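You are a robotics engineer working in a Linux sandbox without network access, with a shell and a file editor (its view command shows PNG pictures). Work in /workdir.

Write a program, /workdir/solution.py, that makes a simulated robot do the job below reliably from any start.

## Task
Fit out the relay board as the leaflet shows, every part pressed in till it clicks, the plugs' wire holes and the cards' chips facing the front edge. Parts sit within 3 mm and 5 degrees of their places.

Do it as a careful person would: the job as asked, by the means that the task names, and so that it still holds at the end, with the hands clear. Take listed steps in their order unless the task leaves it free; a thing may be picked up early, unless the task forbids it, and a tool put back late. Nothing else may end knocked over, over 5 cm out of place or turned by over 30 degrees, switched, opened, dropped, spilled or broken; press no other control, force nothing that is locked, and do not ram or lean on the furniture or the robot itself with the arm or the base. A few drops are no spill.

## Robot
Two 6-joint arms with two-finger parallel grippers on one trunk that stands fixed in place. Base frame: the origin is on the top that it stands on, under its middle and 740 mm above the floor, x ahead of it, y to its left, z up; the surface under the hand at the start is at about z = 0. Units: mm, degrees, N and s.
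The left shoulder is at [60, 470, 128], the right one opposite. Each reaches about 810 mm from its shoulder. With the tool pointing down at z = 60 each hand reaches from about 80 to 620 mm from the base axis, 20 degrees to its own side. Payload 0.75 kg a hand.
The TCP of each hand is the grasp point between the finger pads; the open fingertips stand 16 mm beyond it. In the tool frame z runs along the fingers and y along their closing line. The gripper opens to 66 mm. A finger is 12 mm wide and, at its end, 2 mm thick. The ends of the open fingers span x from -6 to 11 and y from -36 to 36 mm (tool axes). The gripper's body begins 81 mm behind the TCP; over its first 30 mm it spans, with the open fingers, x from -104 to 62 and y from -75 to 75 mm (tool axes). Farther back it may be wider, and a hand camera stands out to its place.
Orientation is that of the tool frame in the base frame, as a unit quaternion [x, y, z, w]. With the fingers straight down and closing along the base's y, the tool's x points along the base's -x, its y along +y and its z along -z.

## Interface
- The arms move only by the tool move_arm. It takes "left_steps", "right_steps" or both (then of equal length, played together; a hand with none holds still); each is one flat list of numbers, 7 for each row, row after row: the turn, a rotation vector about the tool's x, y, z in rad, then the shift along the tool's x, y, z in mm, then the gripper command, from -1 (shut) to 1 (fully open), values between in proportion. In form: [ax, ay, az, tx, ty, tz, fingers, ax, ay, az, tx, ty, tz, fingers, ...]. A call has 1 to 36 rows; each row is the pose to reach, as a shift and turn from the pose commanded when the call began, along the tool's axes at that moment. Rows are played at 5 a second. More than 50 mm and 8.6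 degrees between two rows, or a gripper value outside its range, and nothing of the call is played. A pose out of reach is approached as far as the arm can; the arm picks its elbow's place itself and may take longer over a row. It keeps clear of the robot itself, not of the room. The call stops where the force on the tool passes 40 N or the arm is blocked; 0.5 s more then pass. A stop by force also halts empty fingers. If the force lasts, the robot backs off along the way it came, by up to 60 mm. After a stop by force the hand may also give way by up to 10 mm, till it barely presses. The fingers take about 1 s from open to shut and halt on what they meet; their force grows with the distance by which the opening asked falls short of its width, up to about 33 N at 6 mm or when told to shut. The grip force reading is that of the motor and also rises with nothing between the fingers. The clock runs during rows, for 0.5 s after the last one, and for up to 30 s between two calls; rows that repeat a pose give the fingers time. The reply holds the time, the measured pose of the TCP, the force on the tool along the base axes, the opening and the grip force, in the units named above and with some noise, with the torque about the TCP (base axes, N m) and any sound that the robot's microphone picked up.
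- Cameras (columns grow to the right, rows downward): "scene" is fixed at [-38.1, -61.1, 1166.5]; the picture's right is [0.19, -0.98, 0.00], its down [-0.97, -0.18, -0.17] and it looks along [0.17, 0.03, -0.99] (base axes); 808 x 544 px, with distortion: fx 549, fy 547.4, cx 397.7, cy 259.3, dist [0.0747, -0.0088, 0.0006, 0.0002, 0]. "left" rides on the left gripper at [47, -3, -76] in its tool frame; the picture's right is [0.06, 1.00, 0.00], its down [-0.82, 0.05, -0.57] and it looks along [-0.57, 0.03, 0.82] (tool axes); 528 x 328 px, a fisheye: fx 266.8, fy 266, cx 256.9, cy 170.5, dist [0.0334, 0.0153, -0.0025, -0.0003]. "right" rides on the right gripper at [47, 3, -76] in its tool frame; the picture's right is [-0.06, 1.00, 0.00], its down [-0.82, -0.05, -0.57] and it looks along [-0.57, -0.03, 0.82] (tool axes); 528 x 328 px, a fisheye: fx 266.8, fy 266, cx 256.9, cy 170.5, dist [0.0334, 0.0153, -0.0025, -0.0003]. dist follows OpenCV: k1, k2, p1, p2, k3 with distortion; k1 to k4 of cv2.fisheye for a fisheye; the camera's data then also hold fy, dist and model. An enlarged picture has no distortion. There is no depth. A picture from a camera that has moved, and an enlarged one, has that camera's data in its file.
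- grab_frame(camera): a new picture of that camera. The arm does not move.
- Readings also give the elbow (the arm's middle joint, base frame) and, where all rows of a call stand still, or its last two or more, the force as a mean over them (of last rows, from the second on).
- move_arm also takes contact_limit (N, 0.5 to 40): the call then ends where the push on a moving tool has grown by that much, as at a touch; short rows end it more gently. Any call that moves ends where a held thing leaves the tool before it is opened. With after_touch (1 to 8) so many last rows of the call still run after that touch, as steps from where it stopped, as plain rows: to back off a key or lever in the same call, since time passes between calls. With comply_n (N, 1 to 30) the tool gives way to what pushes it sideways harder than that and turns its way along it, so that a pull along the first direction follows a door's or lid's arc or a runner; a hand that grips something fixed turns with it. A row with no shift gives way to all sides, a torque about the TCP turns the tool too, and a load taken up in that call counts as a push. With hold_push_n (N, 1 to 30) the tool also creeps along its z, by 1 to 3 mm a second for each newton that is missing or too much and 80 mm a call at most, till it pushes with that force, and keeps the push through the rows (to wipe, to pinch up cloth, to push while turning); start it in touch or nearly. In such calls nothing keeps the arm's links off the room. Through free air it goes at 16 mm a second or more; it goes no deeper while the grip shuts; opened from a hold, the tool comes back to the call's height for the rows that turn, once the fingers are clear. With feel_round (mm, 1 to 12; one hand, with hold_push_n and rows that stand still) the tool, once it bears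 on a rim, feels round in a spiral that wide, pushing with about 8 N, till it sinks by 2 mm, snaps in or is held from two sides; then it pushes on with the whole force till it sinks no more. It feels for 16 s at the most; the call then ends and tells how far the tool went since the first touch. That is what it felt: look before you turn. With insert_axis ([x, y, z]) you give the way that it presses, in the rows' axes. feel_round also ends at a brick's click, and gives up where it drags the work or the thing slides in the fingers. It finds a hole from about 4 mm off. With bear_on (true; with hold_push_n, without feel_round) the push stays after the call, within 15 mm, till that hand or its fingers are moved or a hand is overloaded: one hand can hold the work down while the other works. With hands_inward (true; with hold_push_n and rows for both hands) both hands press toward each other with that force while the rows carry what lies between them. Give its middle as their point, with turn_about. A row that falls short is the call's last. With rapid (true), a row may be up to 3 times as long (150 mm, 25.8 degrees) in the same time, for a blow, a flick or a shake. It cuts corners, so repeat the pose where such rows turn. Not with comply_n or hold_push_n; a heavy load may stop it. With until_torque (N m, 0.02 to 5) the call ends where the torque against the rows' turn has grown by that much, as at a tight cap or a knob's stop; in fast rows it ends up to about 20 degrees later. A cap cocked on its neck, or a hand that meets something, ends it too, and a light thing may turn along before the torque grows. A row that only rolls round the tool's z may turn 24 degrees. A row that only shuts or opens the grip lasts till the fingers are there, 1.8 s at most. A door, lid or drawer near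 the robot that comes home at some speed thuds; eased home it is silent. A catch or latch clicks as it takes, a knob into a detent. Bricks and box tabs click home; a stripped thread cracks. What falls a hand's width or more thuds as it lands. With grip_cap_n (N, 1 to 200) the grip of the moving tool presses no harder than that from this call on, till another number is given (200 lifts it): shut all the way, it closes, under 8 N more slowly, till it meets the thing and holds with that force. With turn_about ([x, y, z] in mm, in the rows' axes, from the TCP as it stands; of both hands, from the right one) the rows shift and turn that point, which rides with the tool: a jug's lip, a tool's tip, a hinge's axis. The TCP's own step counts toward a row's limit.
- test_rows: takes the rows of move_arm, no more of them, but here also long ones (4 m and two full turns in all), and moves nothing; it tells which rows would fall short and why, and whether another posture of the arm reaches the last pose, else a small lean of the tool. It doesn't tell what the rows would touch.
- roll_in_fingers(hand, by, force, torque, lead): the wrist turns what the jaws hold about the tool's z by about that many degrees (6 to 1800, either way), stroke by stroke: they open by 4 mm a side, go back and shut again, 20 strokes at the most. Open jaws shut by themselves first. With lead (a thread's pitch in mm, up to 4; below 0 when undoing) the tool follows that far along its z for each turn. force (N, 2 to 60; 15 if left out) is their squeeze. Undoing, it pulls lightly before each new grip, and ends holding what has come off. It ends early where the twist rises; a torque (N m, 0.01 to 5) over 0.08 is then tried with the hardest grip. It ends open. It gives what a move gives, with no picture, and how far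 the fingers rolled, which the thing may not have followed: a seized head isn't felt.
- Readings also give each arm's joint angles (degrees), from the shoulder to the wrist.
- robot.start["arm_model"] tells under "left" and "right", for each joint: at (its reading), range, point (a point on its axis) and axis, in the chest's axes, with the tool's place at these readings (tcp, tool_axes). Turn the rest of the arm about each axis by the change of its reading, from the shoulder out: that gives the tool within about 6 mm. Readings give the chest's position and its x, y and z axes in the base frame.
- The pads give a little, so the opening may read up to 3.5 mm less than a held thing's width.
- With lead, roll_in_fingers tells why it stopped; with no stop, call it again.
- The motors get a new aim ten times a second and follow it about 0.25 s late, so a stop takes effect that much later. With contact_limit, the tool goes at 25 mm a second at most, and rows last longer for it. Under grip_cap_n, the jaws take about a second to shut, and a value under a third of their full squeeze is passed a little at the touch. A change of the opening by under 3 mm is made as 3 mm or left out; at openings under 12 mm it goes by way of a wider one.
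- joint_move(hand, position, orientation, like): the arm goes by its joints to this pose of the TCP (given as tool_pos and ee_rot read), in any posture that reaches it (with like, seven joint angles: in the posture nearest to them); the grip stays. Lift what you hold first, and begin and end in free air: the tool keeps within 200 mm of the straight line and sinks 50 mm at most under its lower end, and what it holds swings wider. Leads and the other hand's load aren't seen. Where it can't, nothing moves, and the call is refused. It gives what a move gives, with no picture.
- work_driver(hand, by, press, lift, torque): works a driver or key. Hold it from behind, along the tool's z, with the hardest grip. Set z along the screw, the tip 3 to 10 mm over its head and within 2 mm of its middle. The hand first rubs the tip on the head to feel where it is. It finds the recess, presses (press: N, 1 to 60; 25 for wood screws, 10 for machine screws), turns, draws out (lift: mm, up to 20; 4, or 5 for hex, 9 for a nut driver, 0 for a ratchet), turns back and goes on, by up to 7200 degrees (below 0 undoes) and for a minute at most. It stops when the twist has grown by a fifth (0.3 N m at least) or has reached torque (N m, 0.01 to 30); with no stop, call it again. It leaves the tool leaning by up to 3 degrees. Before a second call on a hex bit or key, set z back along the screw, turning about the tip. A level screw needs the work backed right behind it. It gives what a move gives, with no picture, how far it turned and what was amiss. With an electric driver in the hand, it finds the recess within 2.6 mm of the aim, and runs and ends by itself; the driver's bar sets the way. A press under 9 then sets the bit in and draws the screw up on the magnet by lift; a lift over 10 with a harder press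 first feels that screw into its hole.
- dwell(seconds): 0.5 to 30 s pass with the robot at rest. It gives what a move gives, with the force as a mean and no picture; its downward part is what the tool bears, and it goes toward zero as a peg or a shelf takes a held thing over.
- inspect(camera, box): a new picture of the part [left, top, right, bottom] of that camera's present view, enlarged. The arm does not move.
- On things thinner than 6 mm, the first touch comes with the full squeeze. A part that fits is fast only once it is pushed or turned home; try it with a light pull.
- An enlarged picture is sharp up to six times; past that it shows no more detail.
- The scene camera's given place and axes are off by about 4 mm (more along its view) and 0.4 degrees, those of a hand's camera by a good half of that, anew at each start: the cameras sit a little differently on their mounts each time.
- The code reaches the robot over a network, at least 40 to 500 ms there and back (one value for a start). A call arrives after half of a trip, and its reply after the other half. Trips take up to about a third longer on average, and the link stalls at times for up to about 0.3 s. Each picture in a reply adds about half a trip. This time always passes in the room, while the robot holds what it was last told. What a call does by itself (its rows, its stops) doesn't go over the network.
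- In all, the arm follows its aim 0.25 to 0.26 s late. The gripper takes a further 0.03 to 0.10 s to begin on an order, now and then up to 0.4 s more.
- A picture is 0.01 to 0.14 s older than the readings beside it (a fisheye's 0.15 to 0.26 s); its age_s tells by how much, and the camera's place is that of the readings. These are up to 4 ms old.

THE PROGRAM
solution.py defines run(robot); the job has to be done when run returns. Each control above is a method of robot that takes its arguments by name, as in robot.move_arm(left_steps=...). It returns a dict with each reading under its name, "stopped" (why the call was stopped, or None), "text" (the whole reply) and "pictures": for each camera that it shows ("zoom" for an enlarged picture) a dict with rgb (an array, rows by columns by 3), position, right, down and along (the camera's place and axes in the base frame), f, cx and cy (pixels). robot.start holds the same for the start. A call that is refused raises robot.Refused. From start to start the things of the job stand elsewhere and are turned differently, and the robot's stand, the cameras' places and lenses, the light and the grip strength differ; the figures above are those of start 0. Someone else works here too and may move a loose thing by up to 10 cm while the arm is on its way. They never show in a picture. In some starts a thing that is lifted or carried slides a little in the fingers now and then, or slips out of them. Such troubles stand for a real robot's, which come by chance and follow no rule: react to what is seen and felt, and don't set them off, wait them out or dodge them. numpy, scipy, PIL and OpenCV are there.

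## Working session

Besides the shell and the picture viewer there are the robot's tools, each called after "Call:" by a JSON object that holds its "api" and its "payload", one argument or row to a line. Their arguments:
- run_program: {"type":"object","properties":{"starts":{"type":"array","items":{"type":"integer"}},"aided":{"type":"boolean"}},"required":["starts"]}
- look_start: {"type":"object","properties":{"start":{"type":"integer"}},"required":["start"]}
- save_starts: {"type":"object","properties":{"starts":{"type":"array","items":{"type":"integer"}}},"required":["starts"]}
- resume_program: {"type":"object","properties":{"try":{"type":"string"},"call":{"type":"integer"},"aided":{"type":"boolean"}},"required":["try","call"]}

Start 0 reads:
clock: 0.0
left_tool_pos: [256.2, 331.1, 329.1]
left_ee_rot: [0.0, 1.0, 0.004, -0.004]
left_contact_force: [0.5, 0.5, 0.3]
left_moment: [0.03, 0.02, 0.0]
left_width: 65.9
left_grip_force: 0.1
left_joint angles: [35.4, -18.9, 0.0, 89.9, -0.1, 109.7, 35.3]
left_elbow: [27.0, 494.1, 430.8]
right_tool_pos: [396.0, -470.9, 203.5]
right_ee_rot: [0.002, 1.0, -0.001, -0.006]
right_contact_force: [0.5, -0.6, 0.2]
right_moment: [-0.03, -0.02, 0.04]
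right_width: 65.9
right_grip_force: 0.1
right_joint angles: [-0.1, -3.8, 0.0, 99.1, -0.1, 85.4, 0.1]
right_elbow: [100.0, -470.0, 431.1]
chest position: [0.1, 0.0, 127.9]
chest axes: [[1.0, 0.0, 0.0], [0.0, 1.0, 0.0], [0.0, 0.0, 1.0]]
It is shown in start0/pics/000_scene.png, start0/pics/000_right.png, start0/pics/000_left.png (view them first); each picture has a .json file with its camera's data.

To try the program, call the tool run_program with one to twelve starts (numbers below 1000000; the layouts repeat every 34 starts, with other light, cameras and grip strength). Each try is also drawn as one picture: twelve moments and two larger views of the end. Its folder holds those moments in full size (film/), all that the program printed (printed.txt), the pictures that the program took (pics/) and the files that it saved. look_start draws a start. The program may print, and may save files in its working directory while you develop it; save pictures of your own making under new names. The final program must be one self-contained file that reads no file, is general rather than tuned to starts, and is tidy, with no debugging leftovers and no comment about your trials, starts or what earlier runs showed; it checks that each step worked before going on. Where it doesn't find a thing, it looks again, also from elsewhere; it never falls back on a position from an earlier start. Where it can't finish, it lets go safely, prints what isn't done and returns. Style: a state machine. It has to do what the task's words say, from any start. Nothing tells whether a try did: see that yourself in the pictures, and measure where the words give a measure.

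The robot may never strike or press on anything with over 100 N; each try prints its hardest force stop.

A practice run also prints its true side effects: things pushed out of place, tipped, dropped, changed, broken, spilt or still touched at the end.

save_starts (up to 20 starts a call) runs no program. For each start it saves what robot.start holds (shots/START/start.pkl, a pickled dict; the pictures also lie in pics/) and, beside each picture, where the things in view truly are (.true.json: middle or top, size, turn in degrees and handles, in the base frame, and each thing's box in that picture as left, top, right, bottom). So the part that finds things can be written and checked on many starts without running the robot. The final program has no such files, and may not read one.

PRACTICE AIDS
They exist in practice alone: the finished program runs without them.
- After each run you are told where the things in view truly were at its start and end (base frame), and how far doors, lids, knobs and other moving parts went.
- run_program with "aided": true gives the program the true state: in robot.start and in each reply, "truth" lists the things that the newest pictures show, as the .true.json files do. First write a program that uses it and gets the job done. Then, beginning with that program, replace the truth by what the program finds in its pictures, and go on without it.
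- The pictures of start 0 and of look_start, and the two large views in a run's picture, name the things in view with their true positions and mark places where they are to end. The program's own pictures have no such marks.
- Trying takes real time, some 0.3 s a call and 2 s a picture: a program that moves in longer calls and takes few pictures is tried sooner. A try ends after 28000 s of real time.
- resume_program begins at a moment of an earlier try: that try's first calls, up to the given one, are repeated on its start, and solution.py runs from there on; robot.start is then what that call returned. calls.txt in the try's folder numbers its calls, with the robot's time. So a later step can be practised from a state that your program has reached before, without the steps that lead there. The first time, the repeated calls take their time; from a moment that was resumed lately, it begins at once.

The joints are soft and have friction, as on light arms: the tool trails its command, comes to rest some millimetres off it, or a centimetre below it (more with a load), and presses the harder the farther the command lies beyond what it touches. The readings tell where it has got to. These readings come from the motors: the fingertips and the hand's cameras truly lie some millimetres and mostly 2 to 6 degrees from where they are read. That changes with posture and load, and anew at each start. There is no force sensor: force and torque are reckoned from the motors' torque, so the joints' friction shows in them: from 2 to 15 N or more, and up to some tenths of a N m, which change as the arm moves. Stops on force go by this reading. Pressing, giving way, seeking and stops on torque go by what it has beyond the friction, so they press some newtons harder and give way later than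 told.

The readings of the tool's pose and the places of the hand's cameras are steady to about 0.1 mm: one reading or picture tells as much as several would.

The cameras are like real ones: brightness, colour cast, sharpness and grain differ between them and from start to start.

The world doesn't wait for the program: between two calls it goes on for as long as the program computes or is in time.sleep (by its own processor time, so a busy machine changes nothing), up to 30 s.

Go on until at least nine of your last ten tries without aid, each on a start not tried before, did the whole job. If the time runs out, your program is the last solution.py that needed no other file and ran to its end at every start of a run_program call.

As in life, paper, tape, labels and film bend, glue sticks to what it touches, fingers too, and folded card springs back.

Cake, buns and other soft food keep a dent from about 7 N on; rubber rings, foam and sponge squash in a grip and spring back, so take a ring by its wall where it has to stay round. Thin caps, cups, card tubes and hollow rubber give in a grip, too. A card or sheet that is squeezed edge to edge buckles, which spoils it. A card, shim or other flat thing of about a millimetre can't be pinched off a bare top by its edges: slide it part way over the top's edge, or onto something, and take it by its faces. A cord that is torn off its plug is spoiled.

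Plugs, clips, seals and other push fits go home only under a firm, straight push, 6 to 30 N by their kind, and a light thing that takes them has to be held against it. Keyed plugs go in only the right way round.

```bash
cd /workdir; ls -laR . | head -50; cat start0/pics/*.json; nproc; free -g; python3 -c "import cv2, numpy, scipy; print(cv2.__version__, numpy.__version__, scipy.__version__)"; pip list 2>/dev/null
```

```text
.:
total 16
drwxr-xr-x  4 agent agent 4096 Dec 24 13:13 .
drwxr-xr-x 22 root  root  4096 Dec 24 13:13 ..
drwxr-xr-x  2 agent agent 4096 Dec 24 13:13 pics
drwxr-xr-x  3 agent agent 4096 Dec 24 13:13 start0

./pics:
total 8
drwxr-xr-x 2 agent agent 4096 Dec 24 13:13 .
drwxr-xr-x 4 agent agent 4096 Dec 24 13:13 ..

./start0:
total 12
drwxr-xr-x 3 agent agent 4096 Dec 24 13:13 .
drwxr-xr-x 4 agent agent 4096 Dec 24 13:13 ..
drwxr-xr-x 2 agent agent 4096 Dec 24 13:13 pics

./start0/pics:
total 1072
drwxr-xr-x 2 agent agent   4096 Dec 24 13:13 .
drwxr-xr-x 3 agent agent   4096 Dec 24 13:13 ..
-rw-r--r-- 1 agent agent    270 Jan  1  1970 000_left.json
-rw-r--r-- 1 agent agent 268393 Jan  1  1970 000_left.png
-rw-r--r-- 1 agent agent    272 Jan  1  1970 000_right.json
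-rw-r--r-- 1 agent agent 180920 Jan  1  1970 000_right.png
-rw-r--r-- 1 agent agent    272 Jan  1  1970 000_scene.json
-rw-r--r-- 1 agent agent 620445 Jan  1  1970 000_scene.png
{"position": [209.8, 326.9, 405.4], "right": [-0.0602, 0.9981, 0.0103], "down": [0.8214, 0.0437, 0.5687], "along": [0.5671, 0.0427, -0.8225], "f": 266.8, "cx": 256.9, "cy": 170.5, "fy": 266.0, "dist": [0.0334, 0.0153, -0.0025, -0.0003], "model": "fisheye", "age_s": 0.2}{"position": [349.4, -467.7, 279.1], "right": [0.062, 0.9981, -0.0011], "down": [0.8236, -0.0506, 0.565], "along": [0.5638, -0.036, -0.8251], "f": 266.8, "cx": 256.9, "cy": 170.5, "fy": 266.0, "dist": [0.0334, 0.0153, -0.0025, -0.0003], "model": "fisheye", "age_s": 0.171}{"position": [-38.1, -61.1, 1166.5], "right": [0.1875, -0.9823, 0.0], "down": [-0.9683, -0.1848, -0.168], "along": [0.165, 0.0315, -0.9858], "f": 549.0, "cx": 397.7, "cy": 259.3, "fy": 547.4, "dist": [0.0747, -0.0088, 0.0006, 0.0002, 0], "model": "radial", "age_s": 0.047}2
               total        used        free      shared  buff/cache   available
Mem:               3           0           3           0           0           3
Swap:              0           0           0
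4.12.0 2.3.5 1.16.1
```

View /workdir/start0/pics/000_scene.png

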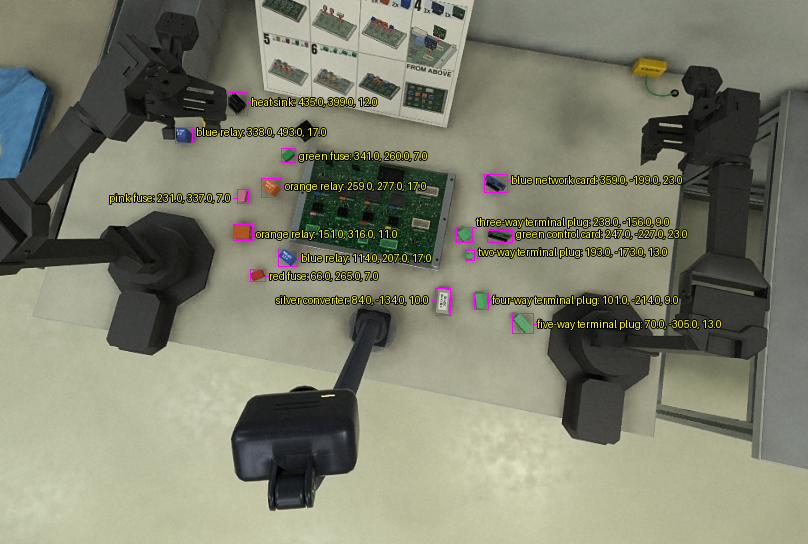

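View /workdir/start0/pics/000_left.png

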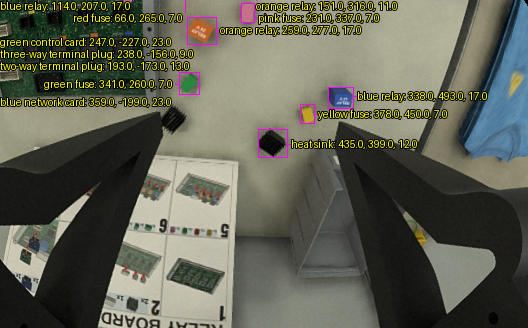

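View /workdir/start0/pics/000_right.png

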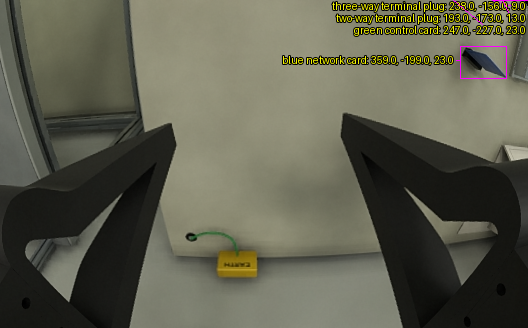

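Call:
{"api": "save_starts", "payload": {
  "starts": [0,1,2,3,4,5,6,7,8,9,10,11,12,13,14,15,16]
}}

```text
shots/0: start.pkl, pics/000_scene.true.json, pics/000_right.true.json, pics/000_left.true.json
shots/1: start.pkl, pics/000_scene.true.json, pics/000_right.true.json, pics/000_left.true.json
shots/2: start.pkl, pics/000_scene.true.json, pics/000_right.true.json, pics/000_left.true.json
shots/3: start.pkl, pics/000_scene.true.json, pics/000_right.true.json, pics/000_left.true.json
shots/4: start.pkl, pics/000_scene.true.json, pics/000_right.true.json, pics/000_left.true.json
shots/5: start.pkl, pics/000_scene.true.json, pics/000_right.true.json, pics/000_left.true.json
shots/6: start.pkl, pics/000_scene.true.json, pics/000_right.true.json, pics/000_left.true.json
shots/7: start.pkl, pics/000_scene.true.json, pics/000_right.true.json, pics/000_left.true.json
shots/8: start.pkl, pics/000_scene.true.json, pics/000_right.true.json, pics/000_left.true.json
shots/9: start.pkl, pics/000_scene.true.json, pics/000_right.true.json, pics/000_left.true.json
shots/10: start.pkl, pics/000_scene.true.json, pics/000_right.true.json, pics/000_left.true.json
shots/11: start.pkl, pics/000_scene.true.json, pics/000_right.true.json, pics/000_left.true.json
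shots/12: start.pkl, pics/000_scene.true.json, pics/000_right.true.json, pics/000_left.true.json
shots/13: start.pkl, pics/000_scene.true.json, pics/000_right.true.json, pics/000_left.true.json
shots/14: start.pkl, pics/000_scene.true.json, pics/000_right.true.json, pics/000_left.true.json
shots/15: start.pkl, pics/000_scene.true.json, pics/000_right.true.json, pics/000_left.true.json
shots/16: start.pkl, pics/000_scene.true.json, pics/000_right.true.json, pics/000_left.true.json
```

Call:
{"api": "look_start", "payload": {
  "start": 1
}}

```text
clock: 0.0
left_tool_pos: [414.2, 424.3, 260.2]
left_ee_rot: [0.0, 1.0, 0.002, -0.008]
left_contact_force: [0.7, 0.2, 0.3]
left_moment: [0.01, -0.01, -0.01]
left_width: 66.0
left_grip_force: 0.1
left_joint angles: [7.4, 0.5, 0.0, 83.3, -0.1, 97.1, 7.3]
left_elbow: [121.9, 462.0, 427.9]
right_tool_pos: [395.4, -470.8, 203.2]
right_ee_rot: [-0.001, 1.0, -0.002, -0.007]
right_contact_force: [0.1, -0.1, 0.2]
right_moment: [0.04, -0.04, 0.01]
right_width: 66.0
right_grip_force: 0.0
right_joint angles: [0.0, -3.7, 0.0, 99.2, -0.2, 85.5, -0.2]
right_elbow: [100.0, -470.0, 431.1]
chest position: [-0.1, -0.0, 127.9]
chest axes: [[1.0, 0.0, 0.0], [0.0, 1.0, 0.0], [0.0, 0.0, 1.0]]
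pictures: runs/002_start1/pics/000_scene.png, runs/002_start1/pics/000_right.png, runs/002_start1/pics/000_left.png
```

Call:
{"api": "save_starts", "payload": {
  "starts": [17,18,19,20,21,22,23,24,25,26,27,28,29,30,31,32,33]
}}

```text
shots/17: start.pkl, pics/000_scene.true.json, pics/000_right.true.json, pics/000_left.true.json
shots/18: start.pkl, pics/000_scene.true.json, pics/000_right.true.json, pics/000_left.true.json
shots/19: start.pkl, pics/000_scene.true.json, pics/000_right.true.json, pics/000_left.true.json
shots/20: start.pkl, pics/000_scene.true.json, pics/000_right.true.json, pics/000_left.true.json
shots/21: start.pkl, pics/000_scene.true.json, pics/000_right.true.json, pics/000_left.true.json
shots/22: start.pkl, pics/000_scene.true.json, pics/000_right.true.json, pics/000_left.true.json
shots/23: start.pkl, pics/000_scene.true.json, pics/000_right.true.json, pics/000_left.true.json
shots/24: start.pkl, pics/000_scene.true.json, pics/000_right.true.json, pics/000_left.true.json
shots/25: start.pkl, pics/000_scene.true.json, pics/000_right.true.json, pics/000_left.true.json
shots/26: start.pkl, pics/000_scene.true.json, pics/000_right.true.json, pics/000_left.true.json
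shots/27: start.pkl, pics/000_scene.true.json, pics/000_right.true.json, pics/000_left.true.json
shots/28: start.pkl, pics/000_scene.true.json, pics/000_right.true.json, pics/000_left.true.json
shots/29: start.pkl, pics/000_scene.true.json, pics/000_right.true.json, pics/000_left.true.json
shots/30: start.pkl, pics/000_scene.true.json, pics/000_right.true.json, pics/000_left.true.json
shots/31: start.pkl, pics/000_scene.true.json, pics/000_right.true.json, pics/000_left.true.json
shots/32: start.pkl, pics/000_scene.true.json, pics/000_right.true.json, pics/000_left.true.json
shots/33: start.pkl, pics/000_scene.true.json, pics/000_right.true.json, pics/000_left.true.json
```

```bash
cd /workdir; cat shots/0/pics/000_scene.true.json; echo; python3 -c "
import pickle
s=pickle.load(open('shots/0/start.pkl','rb'))
for k,v in s.items():
    if k=='pictures':
        for c,p in v.items(): print(c,{a:(b if a!='rgb' else b.shape) for a,b in p.items()})
    else: print(k,':',v)
"
```

```text
{"time_s": 0.0, "things": [{"name": "blue relay", "centre": [114.0, 207.0, 17.0], "size": [28.0, 21.0, 34.0], "yaw": -119.0, "tilt": 0, "foot_top_z": [0.0, 34.0], "box": [278, 249, 297, 266]}, {"name": "orange relay", "centre": [151.0, 316.0, 11.0], "size": [28.0, 21.0, 34.0], "yaw": 10.0, "tilt": 90, "foot_top_z": [0.0, 21.0], "box": [233, 224, 252, 240]}, {"name": "orange relay", "centre": [259.0, 277.0, 17.0], "size": [28.0, 21.0, 34.0], "yaw": -115.0, "tilt": 0, "foot_top_z": [0.0, 34.0], "box": [261, 178, 281, 197]}, {"name": "blue relay", "centre": [338.0, 493.0, 17.0], "size": [28.0, 21.0, 34.0], "yaw": -83.0, "tilt": 0, "foot_top_z": [0.0, 34.0], "box": [175, 127, 192, 143]}, {"name": "pink fuse", "centre": [231.0, 337.0, 7.0], "size": [16.0, 13.0, 27.0], "yaw": 93.0, "tilt": 90, "foot_top_z":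 [0.0, 13.0], "box": [237, 189, 248, 203]}, {"name": "green fuse", "centre": [341.0, 260.0, 7.0], "size": [16.0, 13.0, 27.0], "yaw": -127.0, "tilt": 90, "foot_top_z": [0.0, 13.0], "box": [281, 148, 295, 162]}, {"name": "red fuse", "centre": [66.0, 265.0, 7.0], "size": [16.0, 13.0, 27.0], "yaw": -147.0, "tilt": 90, "foot_top_z": [0.0, 13.0], "box": [250, 269, 265, 281]}, {"name": "yellow fuse", "centre": [378.0, 450.0, 7.0], "size": [16.0, 13.0, 27.0], "yaw": -65.0, "tilt": 90, "foot_top_z": [0.0, 13.0]}, {"name": "three-way terminal plug", "centre": [238.0, -156.0, 9.0], "size": [23.0, 18.0, 25.0], "yaw": -134.0, "tilt": 90, "foot_top_z": [0.0, 18.0], "box": [456, 227, 472, 242]}, {"name": "five-way terminal plug", "centre": [70.0, -305.0, 13.0], "size": [38.0, 18.0, 25.0], "yaw": -129.0, "tilt": 0, "foot_top_z": [0.0, 25.0], "box": [512, 313, 533, 333]}, {"name": "two-way terminal plug", "centre": [193.0, -173.0, 13.0], "size": [15.0, 18.0, 25.0], "yaw": -86.0, "tilt": 0, "foot_top_z": [0.0, 25.0], "box": [465, 250, 474, 260]}, {"name": "four-way terminal plug", "centre": [101.0, -214.0, 9.0], "size": [30.0, 18.0, 25.0], "yaw": -161.0, "tilt": 90, "foot_top_z": [0.0, 18.0], "box": [474, 293, 488, 309]}, {"name": "green control card", "centre": [247.0, -227.0, 23.0], "size": [48.0, 12.0, 46.0], "yaw": -95.0, "tilt": 0, "foot_top_z": [0.0, 46.0], "box": [487, 230, 512, 242]}, {"name": "blue network card", "centre": [359.0, -199.0, 23.0], "size": [48.0, 12.0, 46.0], "yaw": -112.0, "tilt": 0, "foot_top_z": [0.0, 46.0], "box": [484, 174, 507, 192]}, {"name": "silver converter", "centre": [84.0, -134.0, 10.0], "size": [51.0, 25.0, 19.0], "yaw": -176.0, "tilt": 0, "foot_top_z": [0.0, 19.0], "box": [435, 288, 450, 315]}, {"name": "heat sink", "centre": [435.0, 399.0, 12.0], "size":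 [30.0, 24.0, 34.0], "yaw": -33.0, "tilt": 90, "foot_top_z": [0.0, 24.0], "box": [227, 92, 247, 115]}]}
stopped : None
text : clock: 0.0
left_tool_pos: [256.2, 331.1, 329.1]
left_ee_rot: [0.0, 1.0, 0.004, -0.004]
left_contact_force: [0.5, 0.5, 0.3]
left_moment: [0.03, 0.02, 0.0]
left_width: 65.9
left_grip_force: 0.1
left_joint angles: [35.4, -18.9, 0.0, 89.9, -0.1, 109.7, 35.3]
left_elbow: [27.0, 494.1, 430.8]
right_tool_pos: [396.0, -470.9, 203.5]
right_ee_rot: [0.002, 1.0, -0.001, -0.006]
right_contact_force: [0.5, -0.6, 0.2]
right_moment: [-0.03, -0.02, 0.04]
right_width: 65.9
right_grip_force: 0.1
right_joint angles: [-0.1, -3.8, 0.0, 99.1, -0.1, 85.4, 0.1]
right_elbow: [100.0, -470.0, 431.1]
chest position: [0.1, 0.0, 127.9]
chest axes: [[1.0, 0.0, 0.0], [0.0, 1.0, 0.0], [0.0, 0.0, 1.0]]
clock : 0.0
left_tool_pos : [256.2, 331.1, 329.1]
left_ee_rot : [0.0, 1.0, 0.004, -0.004]
left_contact_force : [0.5, 0.5, 0.3]
left_moment : [0.03, 0.02, 0.0]
left_width : 65.9
left_grip_force : 0.1
left_joint angles : [35.4, -18.9, 0.0, 89.9, -0.1, 109.7, 35.3]
left_elbow : [27.0, 494.1, 430.8]
right_tool_pos : [396.0, -470.9, 203.5]
right_ee_rot : [0.002, 1.0, -0.001, -0.006]
right_contact_force : [0.5, -0.6, 0.2]
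right_moment : [-0.03, -0.02, 0.04]
right_width : 65.9
right_grip_force : 0.1
right_joint angles : [-0.1, -3.8, 0.0, 99.1, -0.1, 85.4, 0.1]
right_elbow : [100.0, -470.0, 431.1]
chest position : [0.1, 0.0, 127.9]
chest axes : [[1.0, 0.0, 0.0], [0.0, 1.0, 0.0], [0.0, 0.0, 1.0]]
scene {'position': array([ -38.1,  -61.1, 1166.5]), 'right': array([ 0.1875, -0.9823,  0.    ]), 'down': array([-0.9683, -0.1848, -0.168 ]), 'along': array([ 0.165 ,  0.0315, -0.9858]), 'f': 549.0, 'cx': 397.7, 'cy': 259.3, 'fy': 547.4, 'dist': array([ 0.0747, -0.0088,  0.0006,  0.0002,  0.    ]), 'model': 'radial', 'age_s': 0.047, 'rgb': (544, 808, 3)}
right {'position': array([ 349.4, -467.7,  279.1]), 'right': array([ 0.062 ,  0.9981, -0.0011]), 'down': array([ 0.8236, -0.0506,  0.565 ]), 'along': array([ 0.5638, -0.036 , -0.8251]), 'f': 266.8, 'cx': 256.9, 'cy': 170.5, 'fy': 266.0, 'dist': array([ 0.0334,  0.0153, -0.0025, -0.0003]), 'model': 'fisheye', 'age_s': 0.171, 'rgb': (328, 528, 3)}
left {'position': array([209.8, 326.9, 405.4]), 'right': array([-0.0602,  0.9981,  0.0103]), 'down': array([0.8214, 0.0437, 0.5687]), 'along': array([ 0.5671,  0.0427, -0.8225]), 'f': 266.8, 'cx': 256.9, 'cy': 170.5, 'fy': 266.0, 'dist': array([ 0.0334,  0.0153, -0.0025, -0.0003]), 'model': 'fisheye', 'age_s': 0.2, 'rgb': (328, 528, 3)}
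arm_model : {'left': {'at': [35.36, -18.87, 0.0, 89.86, -0.08, 109.74, 35.27], 'range': [[-175.0, 175.0], [-104.0, 70.0], [0.0, 0.0], [2.0, 178.0], [-175.0, 175.0], [-105.0, 126.0], [-175.0, 175.0]], 'point': [[60.0, 470.0, -48.0], [60.0, 470.0, 0.0], [60.0, 470.0, 0.0], [26.8, 493.5, 303.2], [181.1, 384.1, 368.3], [258.2, 329.4, 400.9], [257.2, 330.3, 296.1]], 'axis': [[0.0, 0.0, -1.0], [0.5787, 0.8156, 0.0], [0.0, 0.0, 0.0], [0.5787, 0.8156, 0.0], [-0.7711, 0.5471, -0.3256], [0.5783, 0.8158, 0.0013], [0.0097, -0.0085, 0.9999]], 'slides': [False, False, False, False, False, False, False], 'tcp': [256.3, 331.1, 201.1], 'tool_axes': [[-1.0, 0.0002, 0.009], [0.0003, 1.0, 0.0085], [-0.009, 0.0085, -0.9999]]}, 'right': {'at': [-0.07, -3.75, 0.0, 99.11, -0.12, 85.42, 0.08], 'range': [[-175.0, 175.0], [-104.0, 70.0], [0.0, 0.0], [2.0, 178.0], [-175.0, 175.0], [-105.0, 126.0], [-175.0, 175.0]], 'point': [[60.0, -470.0, -48.0], [60.0, -470.0, 0.0], [60.0, -470.0, 0.0], [99.8, -470.0, 303.3], [298.9, -470.3, 284.6], [398.5, -470.4, 275.3], [397.1, -470.6, 170.5]], 'axis': [[0.0, 0.0, 1.0], [0.0012, 1.0, 0.0], [0.0, 0.0, 0.0], [0.0012, 1.0, 0.0], [0.9956, -0.0012, -0.0934], [0.001, 1.0, -0.002], [-0.0135, -0.002, -0.9999]], 'slides': [False, False, False, False, False, False, False], 'tcp': [395.9, -470.8, 75.5], 'tool_axes': [[-0.9999, 0.0033, 0.0127], [0.0032, 1.0, -0.002], [-0.0127, -0.002, -0.9999]]}}
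```

View /workdir/runs/002_start1/pics/000_scene.png

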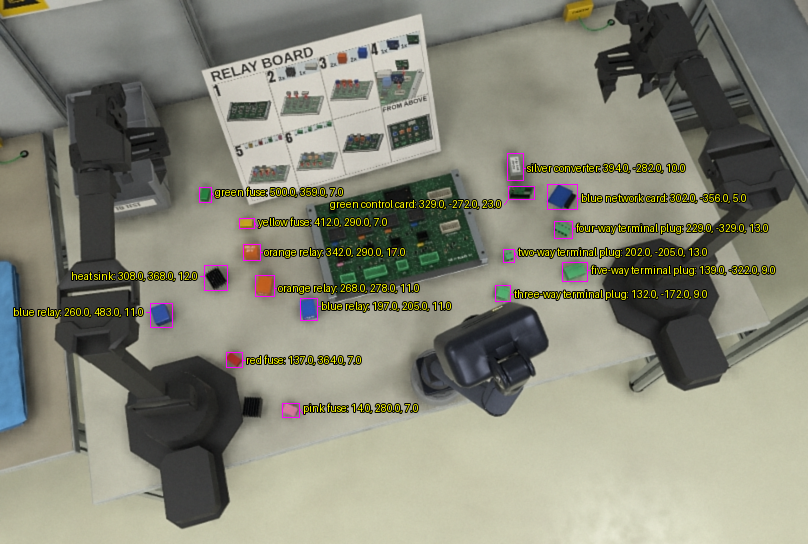

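```bash
cd /workdir; cat > solution.py <<'EOF'
import numpy as np
from PIL import Image
def run(robot):
    def z(box,name):
        r=robot.inspect(camera="scene",box=box)
        p=r["pictures"]["zoom"]
        print(name,{k:(v if k!='rgb' else v.shape) for k,v in p.items()}, r['text'])
        Image.fromarray(p["rgb"]).save(name+".png")
    z([200,10,450,210],"leaf")
    z([205,70,335,200],"leafA")
    z([315,20,445,110],"leafB")
    z([315,90,445,180],"leafC")
    z([300,160,500,310],"board")
    z([300,190,410,305],"boardL")
    z([390,165,500,280],"boardR")
    z([490,140,610,310],"partsR")
    z([190,180,330,330],"partsL")
    print(robot.start.get("truth"))
    print([m for m in dir(robot) if not m.startswith('__')])
EOF
```

```text
(no output)
```

Call:
{"api": "run_program", "payload": {
  "starts": [1],
  "aided": true
}}

```text
start 1: the program ran to its end; ended at 4 s after 9 calls; force stops 0; side effects: none; picture: runs/004_start1/film.png
truly, at the start (base frame, mm): blue relay middle [197.0, 205.0, 11.0], turned -93.0 degrees; orange relay middle [342.0, 290.0, 17.0], turned -105.0 degrees; orange relay middle [268.0, 278.0, 11.0], turned -111.0 degrees; blue relay middle [260.0, 483.0, 11.0], turned 99.0 degrees; pink fuse middle [14.0, 280.0, 7.0], turned -36.0 degrees; green fuse middle [500.0, 359.0, 7.0], turned 70.0 degrees; red fuse middle [137.0, 364.0, 7.0], turned 131.0 degrees; yellow fuse middle [412.0, 290.0, 7.0], turned 166.0 degrees; three-way terminal plug middle [132.0, -172.0, 9.0], turned -122.0 degrees; five-way terminal plug middle [139.0, -322.0, 9.0], turned -85.0 degrees; two-way terminal plug middle [202.0, -205.0, 13.0], turned -88.0 degrees; four-way terminal plug middle [229.0, -329.0, 13.0], turned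 -136.0 degrees; green control card middle [329.0, -272.0, 23.0], turned -106.0 degrees; blue network card middle [302.0, -356.0, 5.0], turned 132.0 degrees; silver converter middle [394.0, -282.0, 10.0], turned -10.0 degrees; heat sink middle [308.0, 368.0, 12.0], turned 109.0 degrees
truly, at the end (base frame, mm): blue relay middle [197.0, 205.0, 11.0], turned -93.0 degrees; orange relay middle [342.0, 290.0, 17.0], turned -105.0 degrees; orange relay middle [268.0, 278.0, 11.0], turned -111.0 degrees; blue relay middle [260.0, 483.0, 11.0], turned 99.0 degrees; pink fuse middle [14.0, 280.0, 7.0], turned -36.0 degrees; green fuse middle [500.0, 359.0, 7.0], turned 70.0 degrees; red fuse middle [137.0, 364.0, 7.0], turned 131.0 degrees; yellow fuse middle [412.0, 290.0, 7.0], turned 166.0 degrees; three-way terminal plug middle [132.0, -172.0, 9.0], turned -122.0 degrees; five-way terminal plug middle [139.0, -322.0, 9.0], turned -85.0 degrees; two-way terminal plug middle [202.0, -205.0, 13.0], turned -88.0 degrees; four-way terminal plug middle [229.0, -329.0, 13.0], turned -136.0 degrees; green control card middle [329.0, -272.0, 23.0], turned -106.0 degrees; blue network card middle [302.0, -356.0, 5.0], turned 132.0 degrees; silver converter middle [394.0, -282.0, 10.0], turned -10.0 degrees; heat sink middle [308.0, 368.0, 12.0], turned 109.0 degrees
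ay([-0.8966,  0.2349, -0.3754]), 'along': array([ 0.3631, -0.0951, -0.9269]), 'f': 2721.5, 'cx': 901.1, 'cy': 288.1, 'age_s': 0.039, 'rgb': (545, 808, 3)} 3.63 times; it has an f, cx and cy of its own
[{'name': 'blue relay', 'centre': [197.0, 205.0, 11.0], 'size': [28.0, 21.0, 34.0], 'yaw': -93.0, 'tilt': 90, 'foot_top_z': [0.0, 21.0]}, {'name': 'orange relay', 'centre': [342.0, 290.0, 17.0], 'size': [28.0, 21.0, 34.0], 'yaw': -105.0, 'tilt': 0, 'foot_top_z': [0.0, 34.0]}, {'name': 'orange relay', 'centre': [268.0, 278.0, 11.0], 'size': [28.0, 21.0, 34.0], 'yaw': -111.0, 'tilt': 90, 'foot_top_z': [0.0, 21.0]}, {'name': 'blue relay', 'centre': [260.0, 483.0, 11.0], 'size': [28.0, 21.0, 34.0], 'yaw': 99.0, 'tilt': 90, 'foot_top_z': [0.0, 21.0]}, {'name': 'pink fuse', 'centre': [14.0, 280.0, 7.0], 'size': [16.0, 13.0, 27.0], 'yaw': -36.0, 'tilt': 90, 'foot_top_z': [0.0, 13.0]}, {'name': 'green fuse', 'centre': [500.0, 359.0, 7.0], 'size': [16.0, 13.0, 27.0], 'yaw': 70.0, 'tilt': 90, 'foot_top_z': [0.0, 13.0]}, {'name': 'red fuse', 'centre': [137.0, 364.0, 7.0], 'size': [16.0, 13.0, 27.0], 'yaw': 131.0, 'tilt': 90, 'foot_top_z': [0.0, 13.0]}, {'name': 'yellow fuse', 'centre': [412.0, 290.0, 7.0], 'size': [16.0, 13.0, 27.0], 'yaw': 166.0, 'tilt': 90, 'foot_top_z': [0.0, 13.0]}, {'name': 'three-way terminal plug', 'centre': [132.0, -172.0, 9.0], 'size': [23.0, 18.0, 25.0], 'yaw': -122.0, 'tilt': 90, 'foot_top_z': [0.0, 18.0]}, {'name': 'five-way terminal plug', 'centre': [139.0, -322.0, 9.0], 'size': [38.0, 18.0, 25.0], 'yaw': -85.0, 'tilt': 90, 'foot_top_z': [0.0, 18.0]}, {'name': 'two-way terminal plug', 'centre': [202.0, -205.0, 13.0], 'size': [15.0, 18.0, 25.0], 'yaw': -88.0, 'tilt': 0, 'foot_top_z': [0.0, 25.0]}, {'name': 'four-way terminal plug', 'centre': [229.0, -329.0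, 13.0], 'size': [30.0, 18.0, 25.0], 'yaw': -136.0, 'tilt': 0, 'foot_top_z': [0.0, 25.0]}, {'name': 'green control card', 'centre': [329.0, -272.0, 23.0], 'size': [48.0, 12.0, 46.0], 'yaw': -106.0, 'tilt': 0, 'foot_top_z': [0.0, 46.0]}, {'name': 'blue network card', 'centre': [302.0, -356.0, 5.0], 'size': [48.0, 12.0, 46.0], 'yaw': 132.0, 'tilt': 97, 'foot_top_z': [-4.0, 13.0]}, {'name': 'silver converter', 'centre': [394.0, -282.0, 10.0], 'size': [51.0, 25.0, 19.0], 'yaw': -10.0, 'tilt': 0, 'foot_top_z': [0.0, 19.0]}, {'name': 'heat sink', 'centre': [308.0, 368.0, 12.0], 'size': [30.0, 24.0, 34.0], 'yaw': 109.0, 'tilt': 90, 'foot_top_z': [0.0, 24.0]}]
['Refused', '_answer', '_n', 'start']
```

```bash
cd /workdir; ls -R runs/004_start1; cat runs/004_start1/printed.txt | cut -c1-400 | head -20; cat runs/004_start1/calls.txt
```

```text
runs/004_start1:
board.png
boardL.png
boardR.png
calls.txt
film
film.png
leaf.png
leafA.png
leafB.png
leafC.png
partsL.png
partsR.png
pics
printed.txt
solution.py

runs/004_start1/film:
00_0s.png
01_0s.png
02_0s.png
03_0s.png
04_0s.png
05_0s.png
06_4s.png
07_4s.png
08_4s.png
09_4s.png
10_4s.png
11_4s.png

runs/004_start1/pics:
000_left.json
000_left.png
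000_right.json
000_right.png
000_scene.json
000_scene.png
001_zoom.json
001_zoom.png
002_zoom.json
002_zoom.png
003_zoom.json
003_zoom.png
004_zoom.json
004_zoom.png
005_zoom.json
005_zoom.png
006_zoom.json
006_zoom.png
007_zoom.json
007_zoom.png
008_zoom.json
008_zoom.png
009_zoom.json
009_zoom.png
leaf {'position': array([-293. ,  140. , 1407.2]), 'right': array([-0.2535, -0.9673,  0.    ]), 'down': array([-0.8966,  0.2349, -0.3754]), 'along': array([ 0.3631, -0.0951, -0.9269]), 'f': 2056.2, 'cx': 601.7, 'cy': 679.8, 'age_s': 0.04, 'rgb': (545, 808, 3)} 2.74 times; it has an f, cx and cy of its own
leafA {'position': array([-293. ,  140. , 1407.2]), 'right': array([-0.2535, -0.9673,  0.    ]), 'down': array([-0.8966,  0.2349, -0.3754]), 'along': array([ 0.3631, -0.0951, -0.9269]), 'f': 3152.6, 'cx': 937.8, 'cy': 793.8, 'age_s': 0.047, 'rgb': (545, 808, 3)} 4.20 times; it has an f, cx and cy of its own
leafB {'position': array([-293. ,  140. , 1407.2]), 'right': array([-0.2535, -0.9673,  0.    ]), 'down': array([-0.8966,  0.2349, -0.3754]), 'along': array([ 0.3631, -0.0951, -0.9269]), 'f': 4588.5, 'cx': 511.7, 'cy': 1457.3, 'age_s': 0.035, 'rgb': (545, 808, 3)} 6.11 times; it has an f, cx and cy of its own
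leafC {'position': array([-293. ,  140. , 1407.2]), 'right': array([-0.2535, -0.9673,  0.    ]), 'down': array([-0.8966,  0.2349, -0.3754]), 'along': array([ 0.3631, -0.0951, -0.9269]), 'f': 4554.4, 'cx': 510.9, 'cy': 1027.2, 'age_s': 0.025, 'rgb': (545, 808, 3)} 6.07 times; it has an f, cx and cy of its own
board {'position': array([-293. ,  140. , 1407.2]), 'right': array([-0.2535, -0.9673,  0.    ]), 'down': array([-0.8966,  0.2349, -0.3754]), 'along': array([ 0.3631, -0.0951, -0.9269]), 'f': 2721.5, 'cx': 395.6, 'cy': 360.8, 'age_s': 0.033, 'rgb': (545, 808, 3)} 3.63 times; it has an f, cx and cy of its own
boardL {'position': array([-293. ,  140. , 1407.2]), 'right': array([-0.2535, -0.9673,  0.    ]), 'down': array([-0.8966,  0.2349, -0.3754]), 'along': array([ 0.3631, -0.0951, -0.9269]), 'f': 3547.8, 'cx': 605.6, 'cy': 328.6, 'age_s': 0.033, 'rgb': (545, 808, 3)} 4.73 times; it has an f, cx and cy of its own
boardR {'position': array([-293. ,  140. , 1407.2]), 'right': array([-0.2535, -0.9673,  0.    ]), 'down': array([-0.8966,  0.2349, -0.3754]), 'along': array([ 0.3631, -0.0951, -0.9269]), 'f': 3547.8, 'cx': 180.5, 'cy': 446.6, 'age_s': 0.027, 'rgb': (545, 808, 3)} 4.73 times; it has an f, cx and cy of its own
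partsR {'position': array([-293. ,  140. , 1407.2]), 'right': array([-0.2535, -0.9673,  0.    ]), 'down': array([-0.8966,  0.2349, -0.3754]), 'along': array([ 0.3631, -0.0951, -0.9269]), 'f': 2403.6, 'cx': -81.5, 'cy': 382.3, 'age_s': 0.025, 'rgb': (545, 808, 3)} 3.20 times; it has an f, cx and cy of its own
partsL {'position': array([-293. ,  140. , 1407.2]), 'right': array([-0.2535, -0.9673,  0.    ]), 'down': array([-0.8966,  0.2349, -0.3754]), 'along': array([ 0.3631, -0.0951, -0.9269]), 'f': 2721.5, 'cx': 901.1, 'cy': 288.1, 'age_s': 0.039, 'rgb': (545, 808, 3)} 3.63 times; it has an f, cx and cy of its own
[{'name': 'blue relay', 'centre': [197.0, 205.0, 11.0], 'size': [28.0, 21.0, 34.0], 'yaw': -93.0, 'tilt': 90, 'foot_top_z': [0.0, 21.0]}, {'name': 'orange relay', 'centre': [342.0, 290.0, 17.0], 'size': [28.0, 21.0, 34.0], 'yaw': -105.0, 'tilt': 0, 'foot_top_z': [0.0, 34.0]}, {'name': 'orange relay', 'centre': [268.0, 278.0, 11.0], 'size': [28.0, 21.0, 34.0], 'yaw': -111.0, 'tilt': 90, 'foot_top_z
['Refused', '_answer', '_n', 'start']
1 0.1 s inspect
2 0.5 s inspect
3 1.1 s inspect
4 1.6 s inspect
5 2.0 s inspect
6 2.5 s inspect
7 3.0 s inspect
8 3.5 s inspect
9 4.0 s inspect
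```

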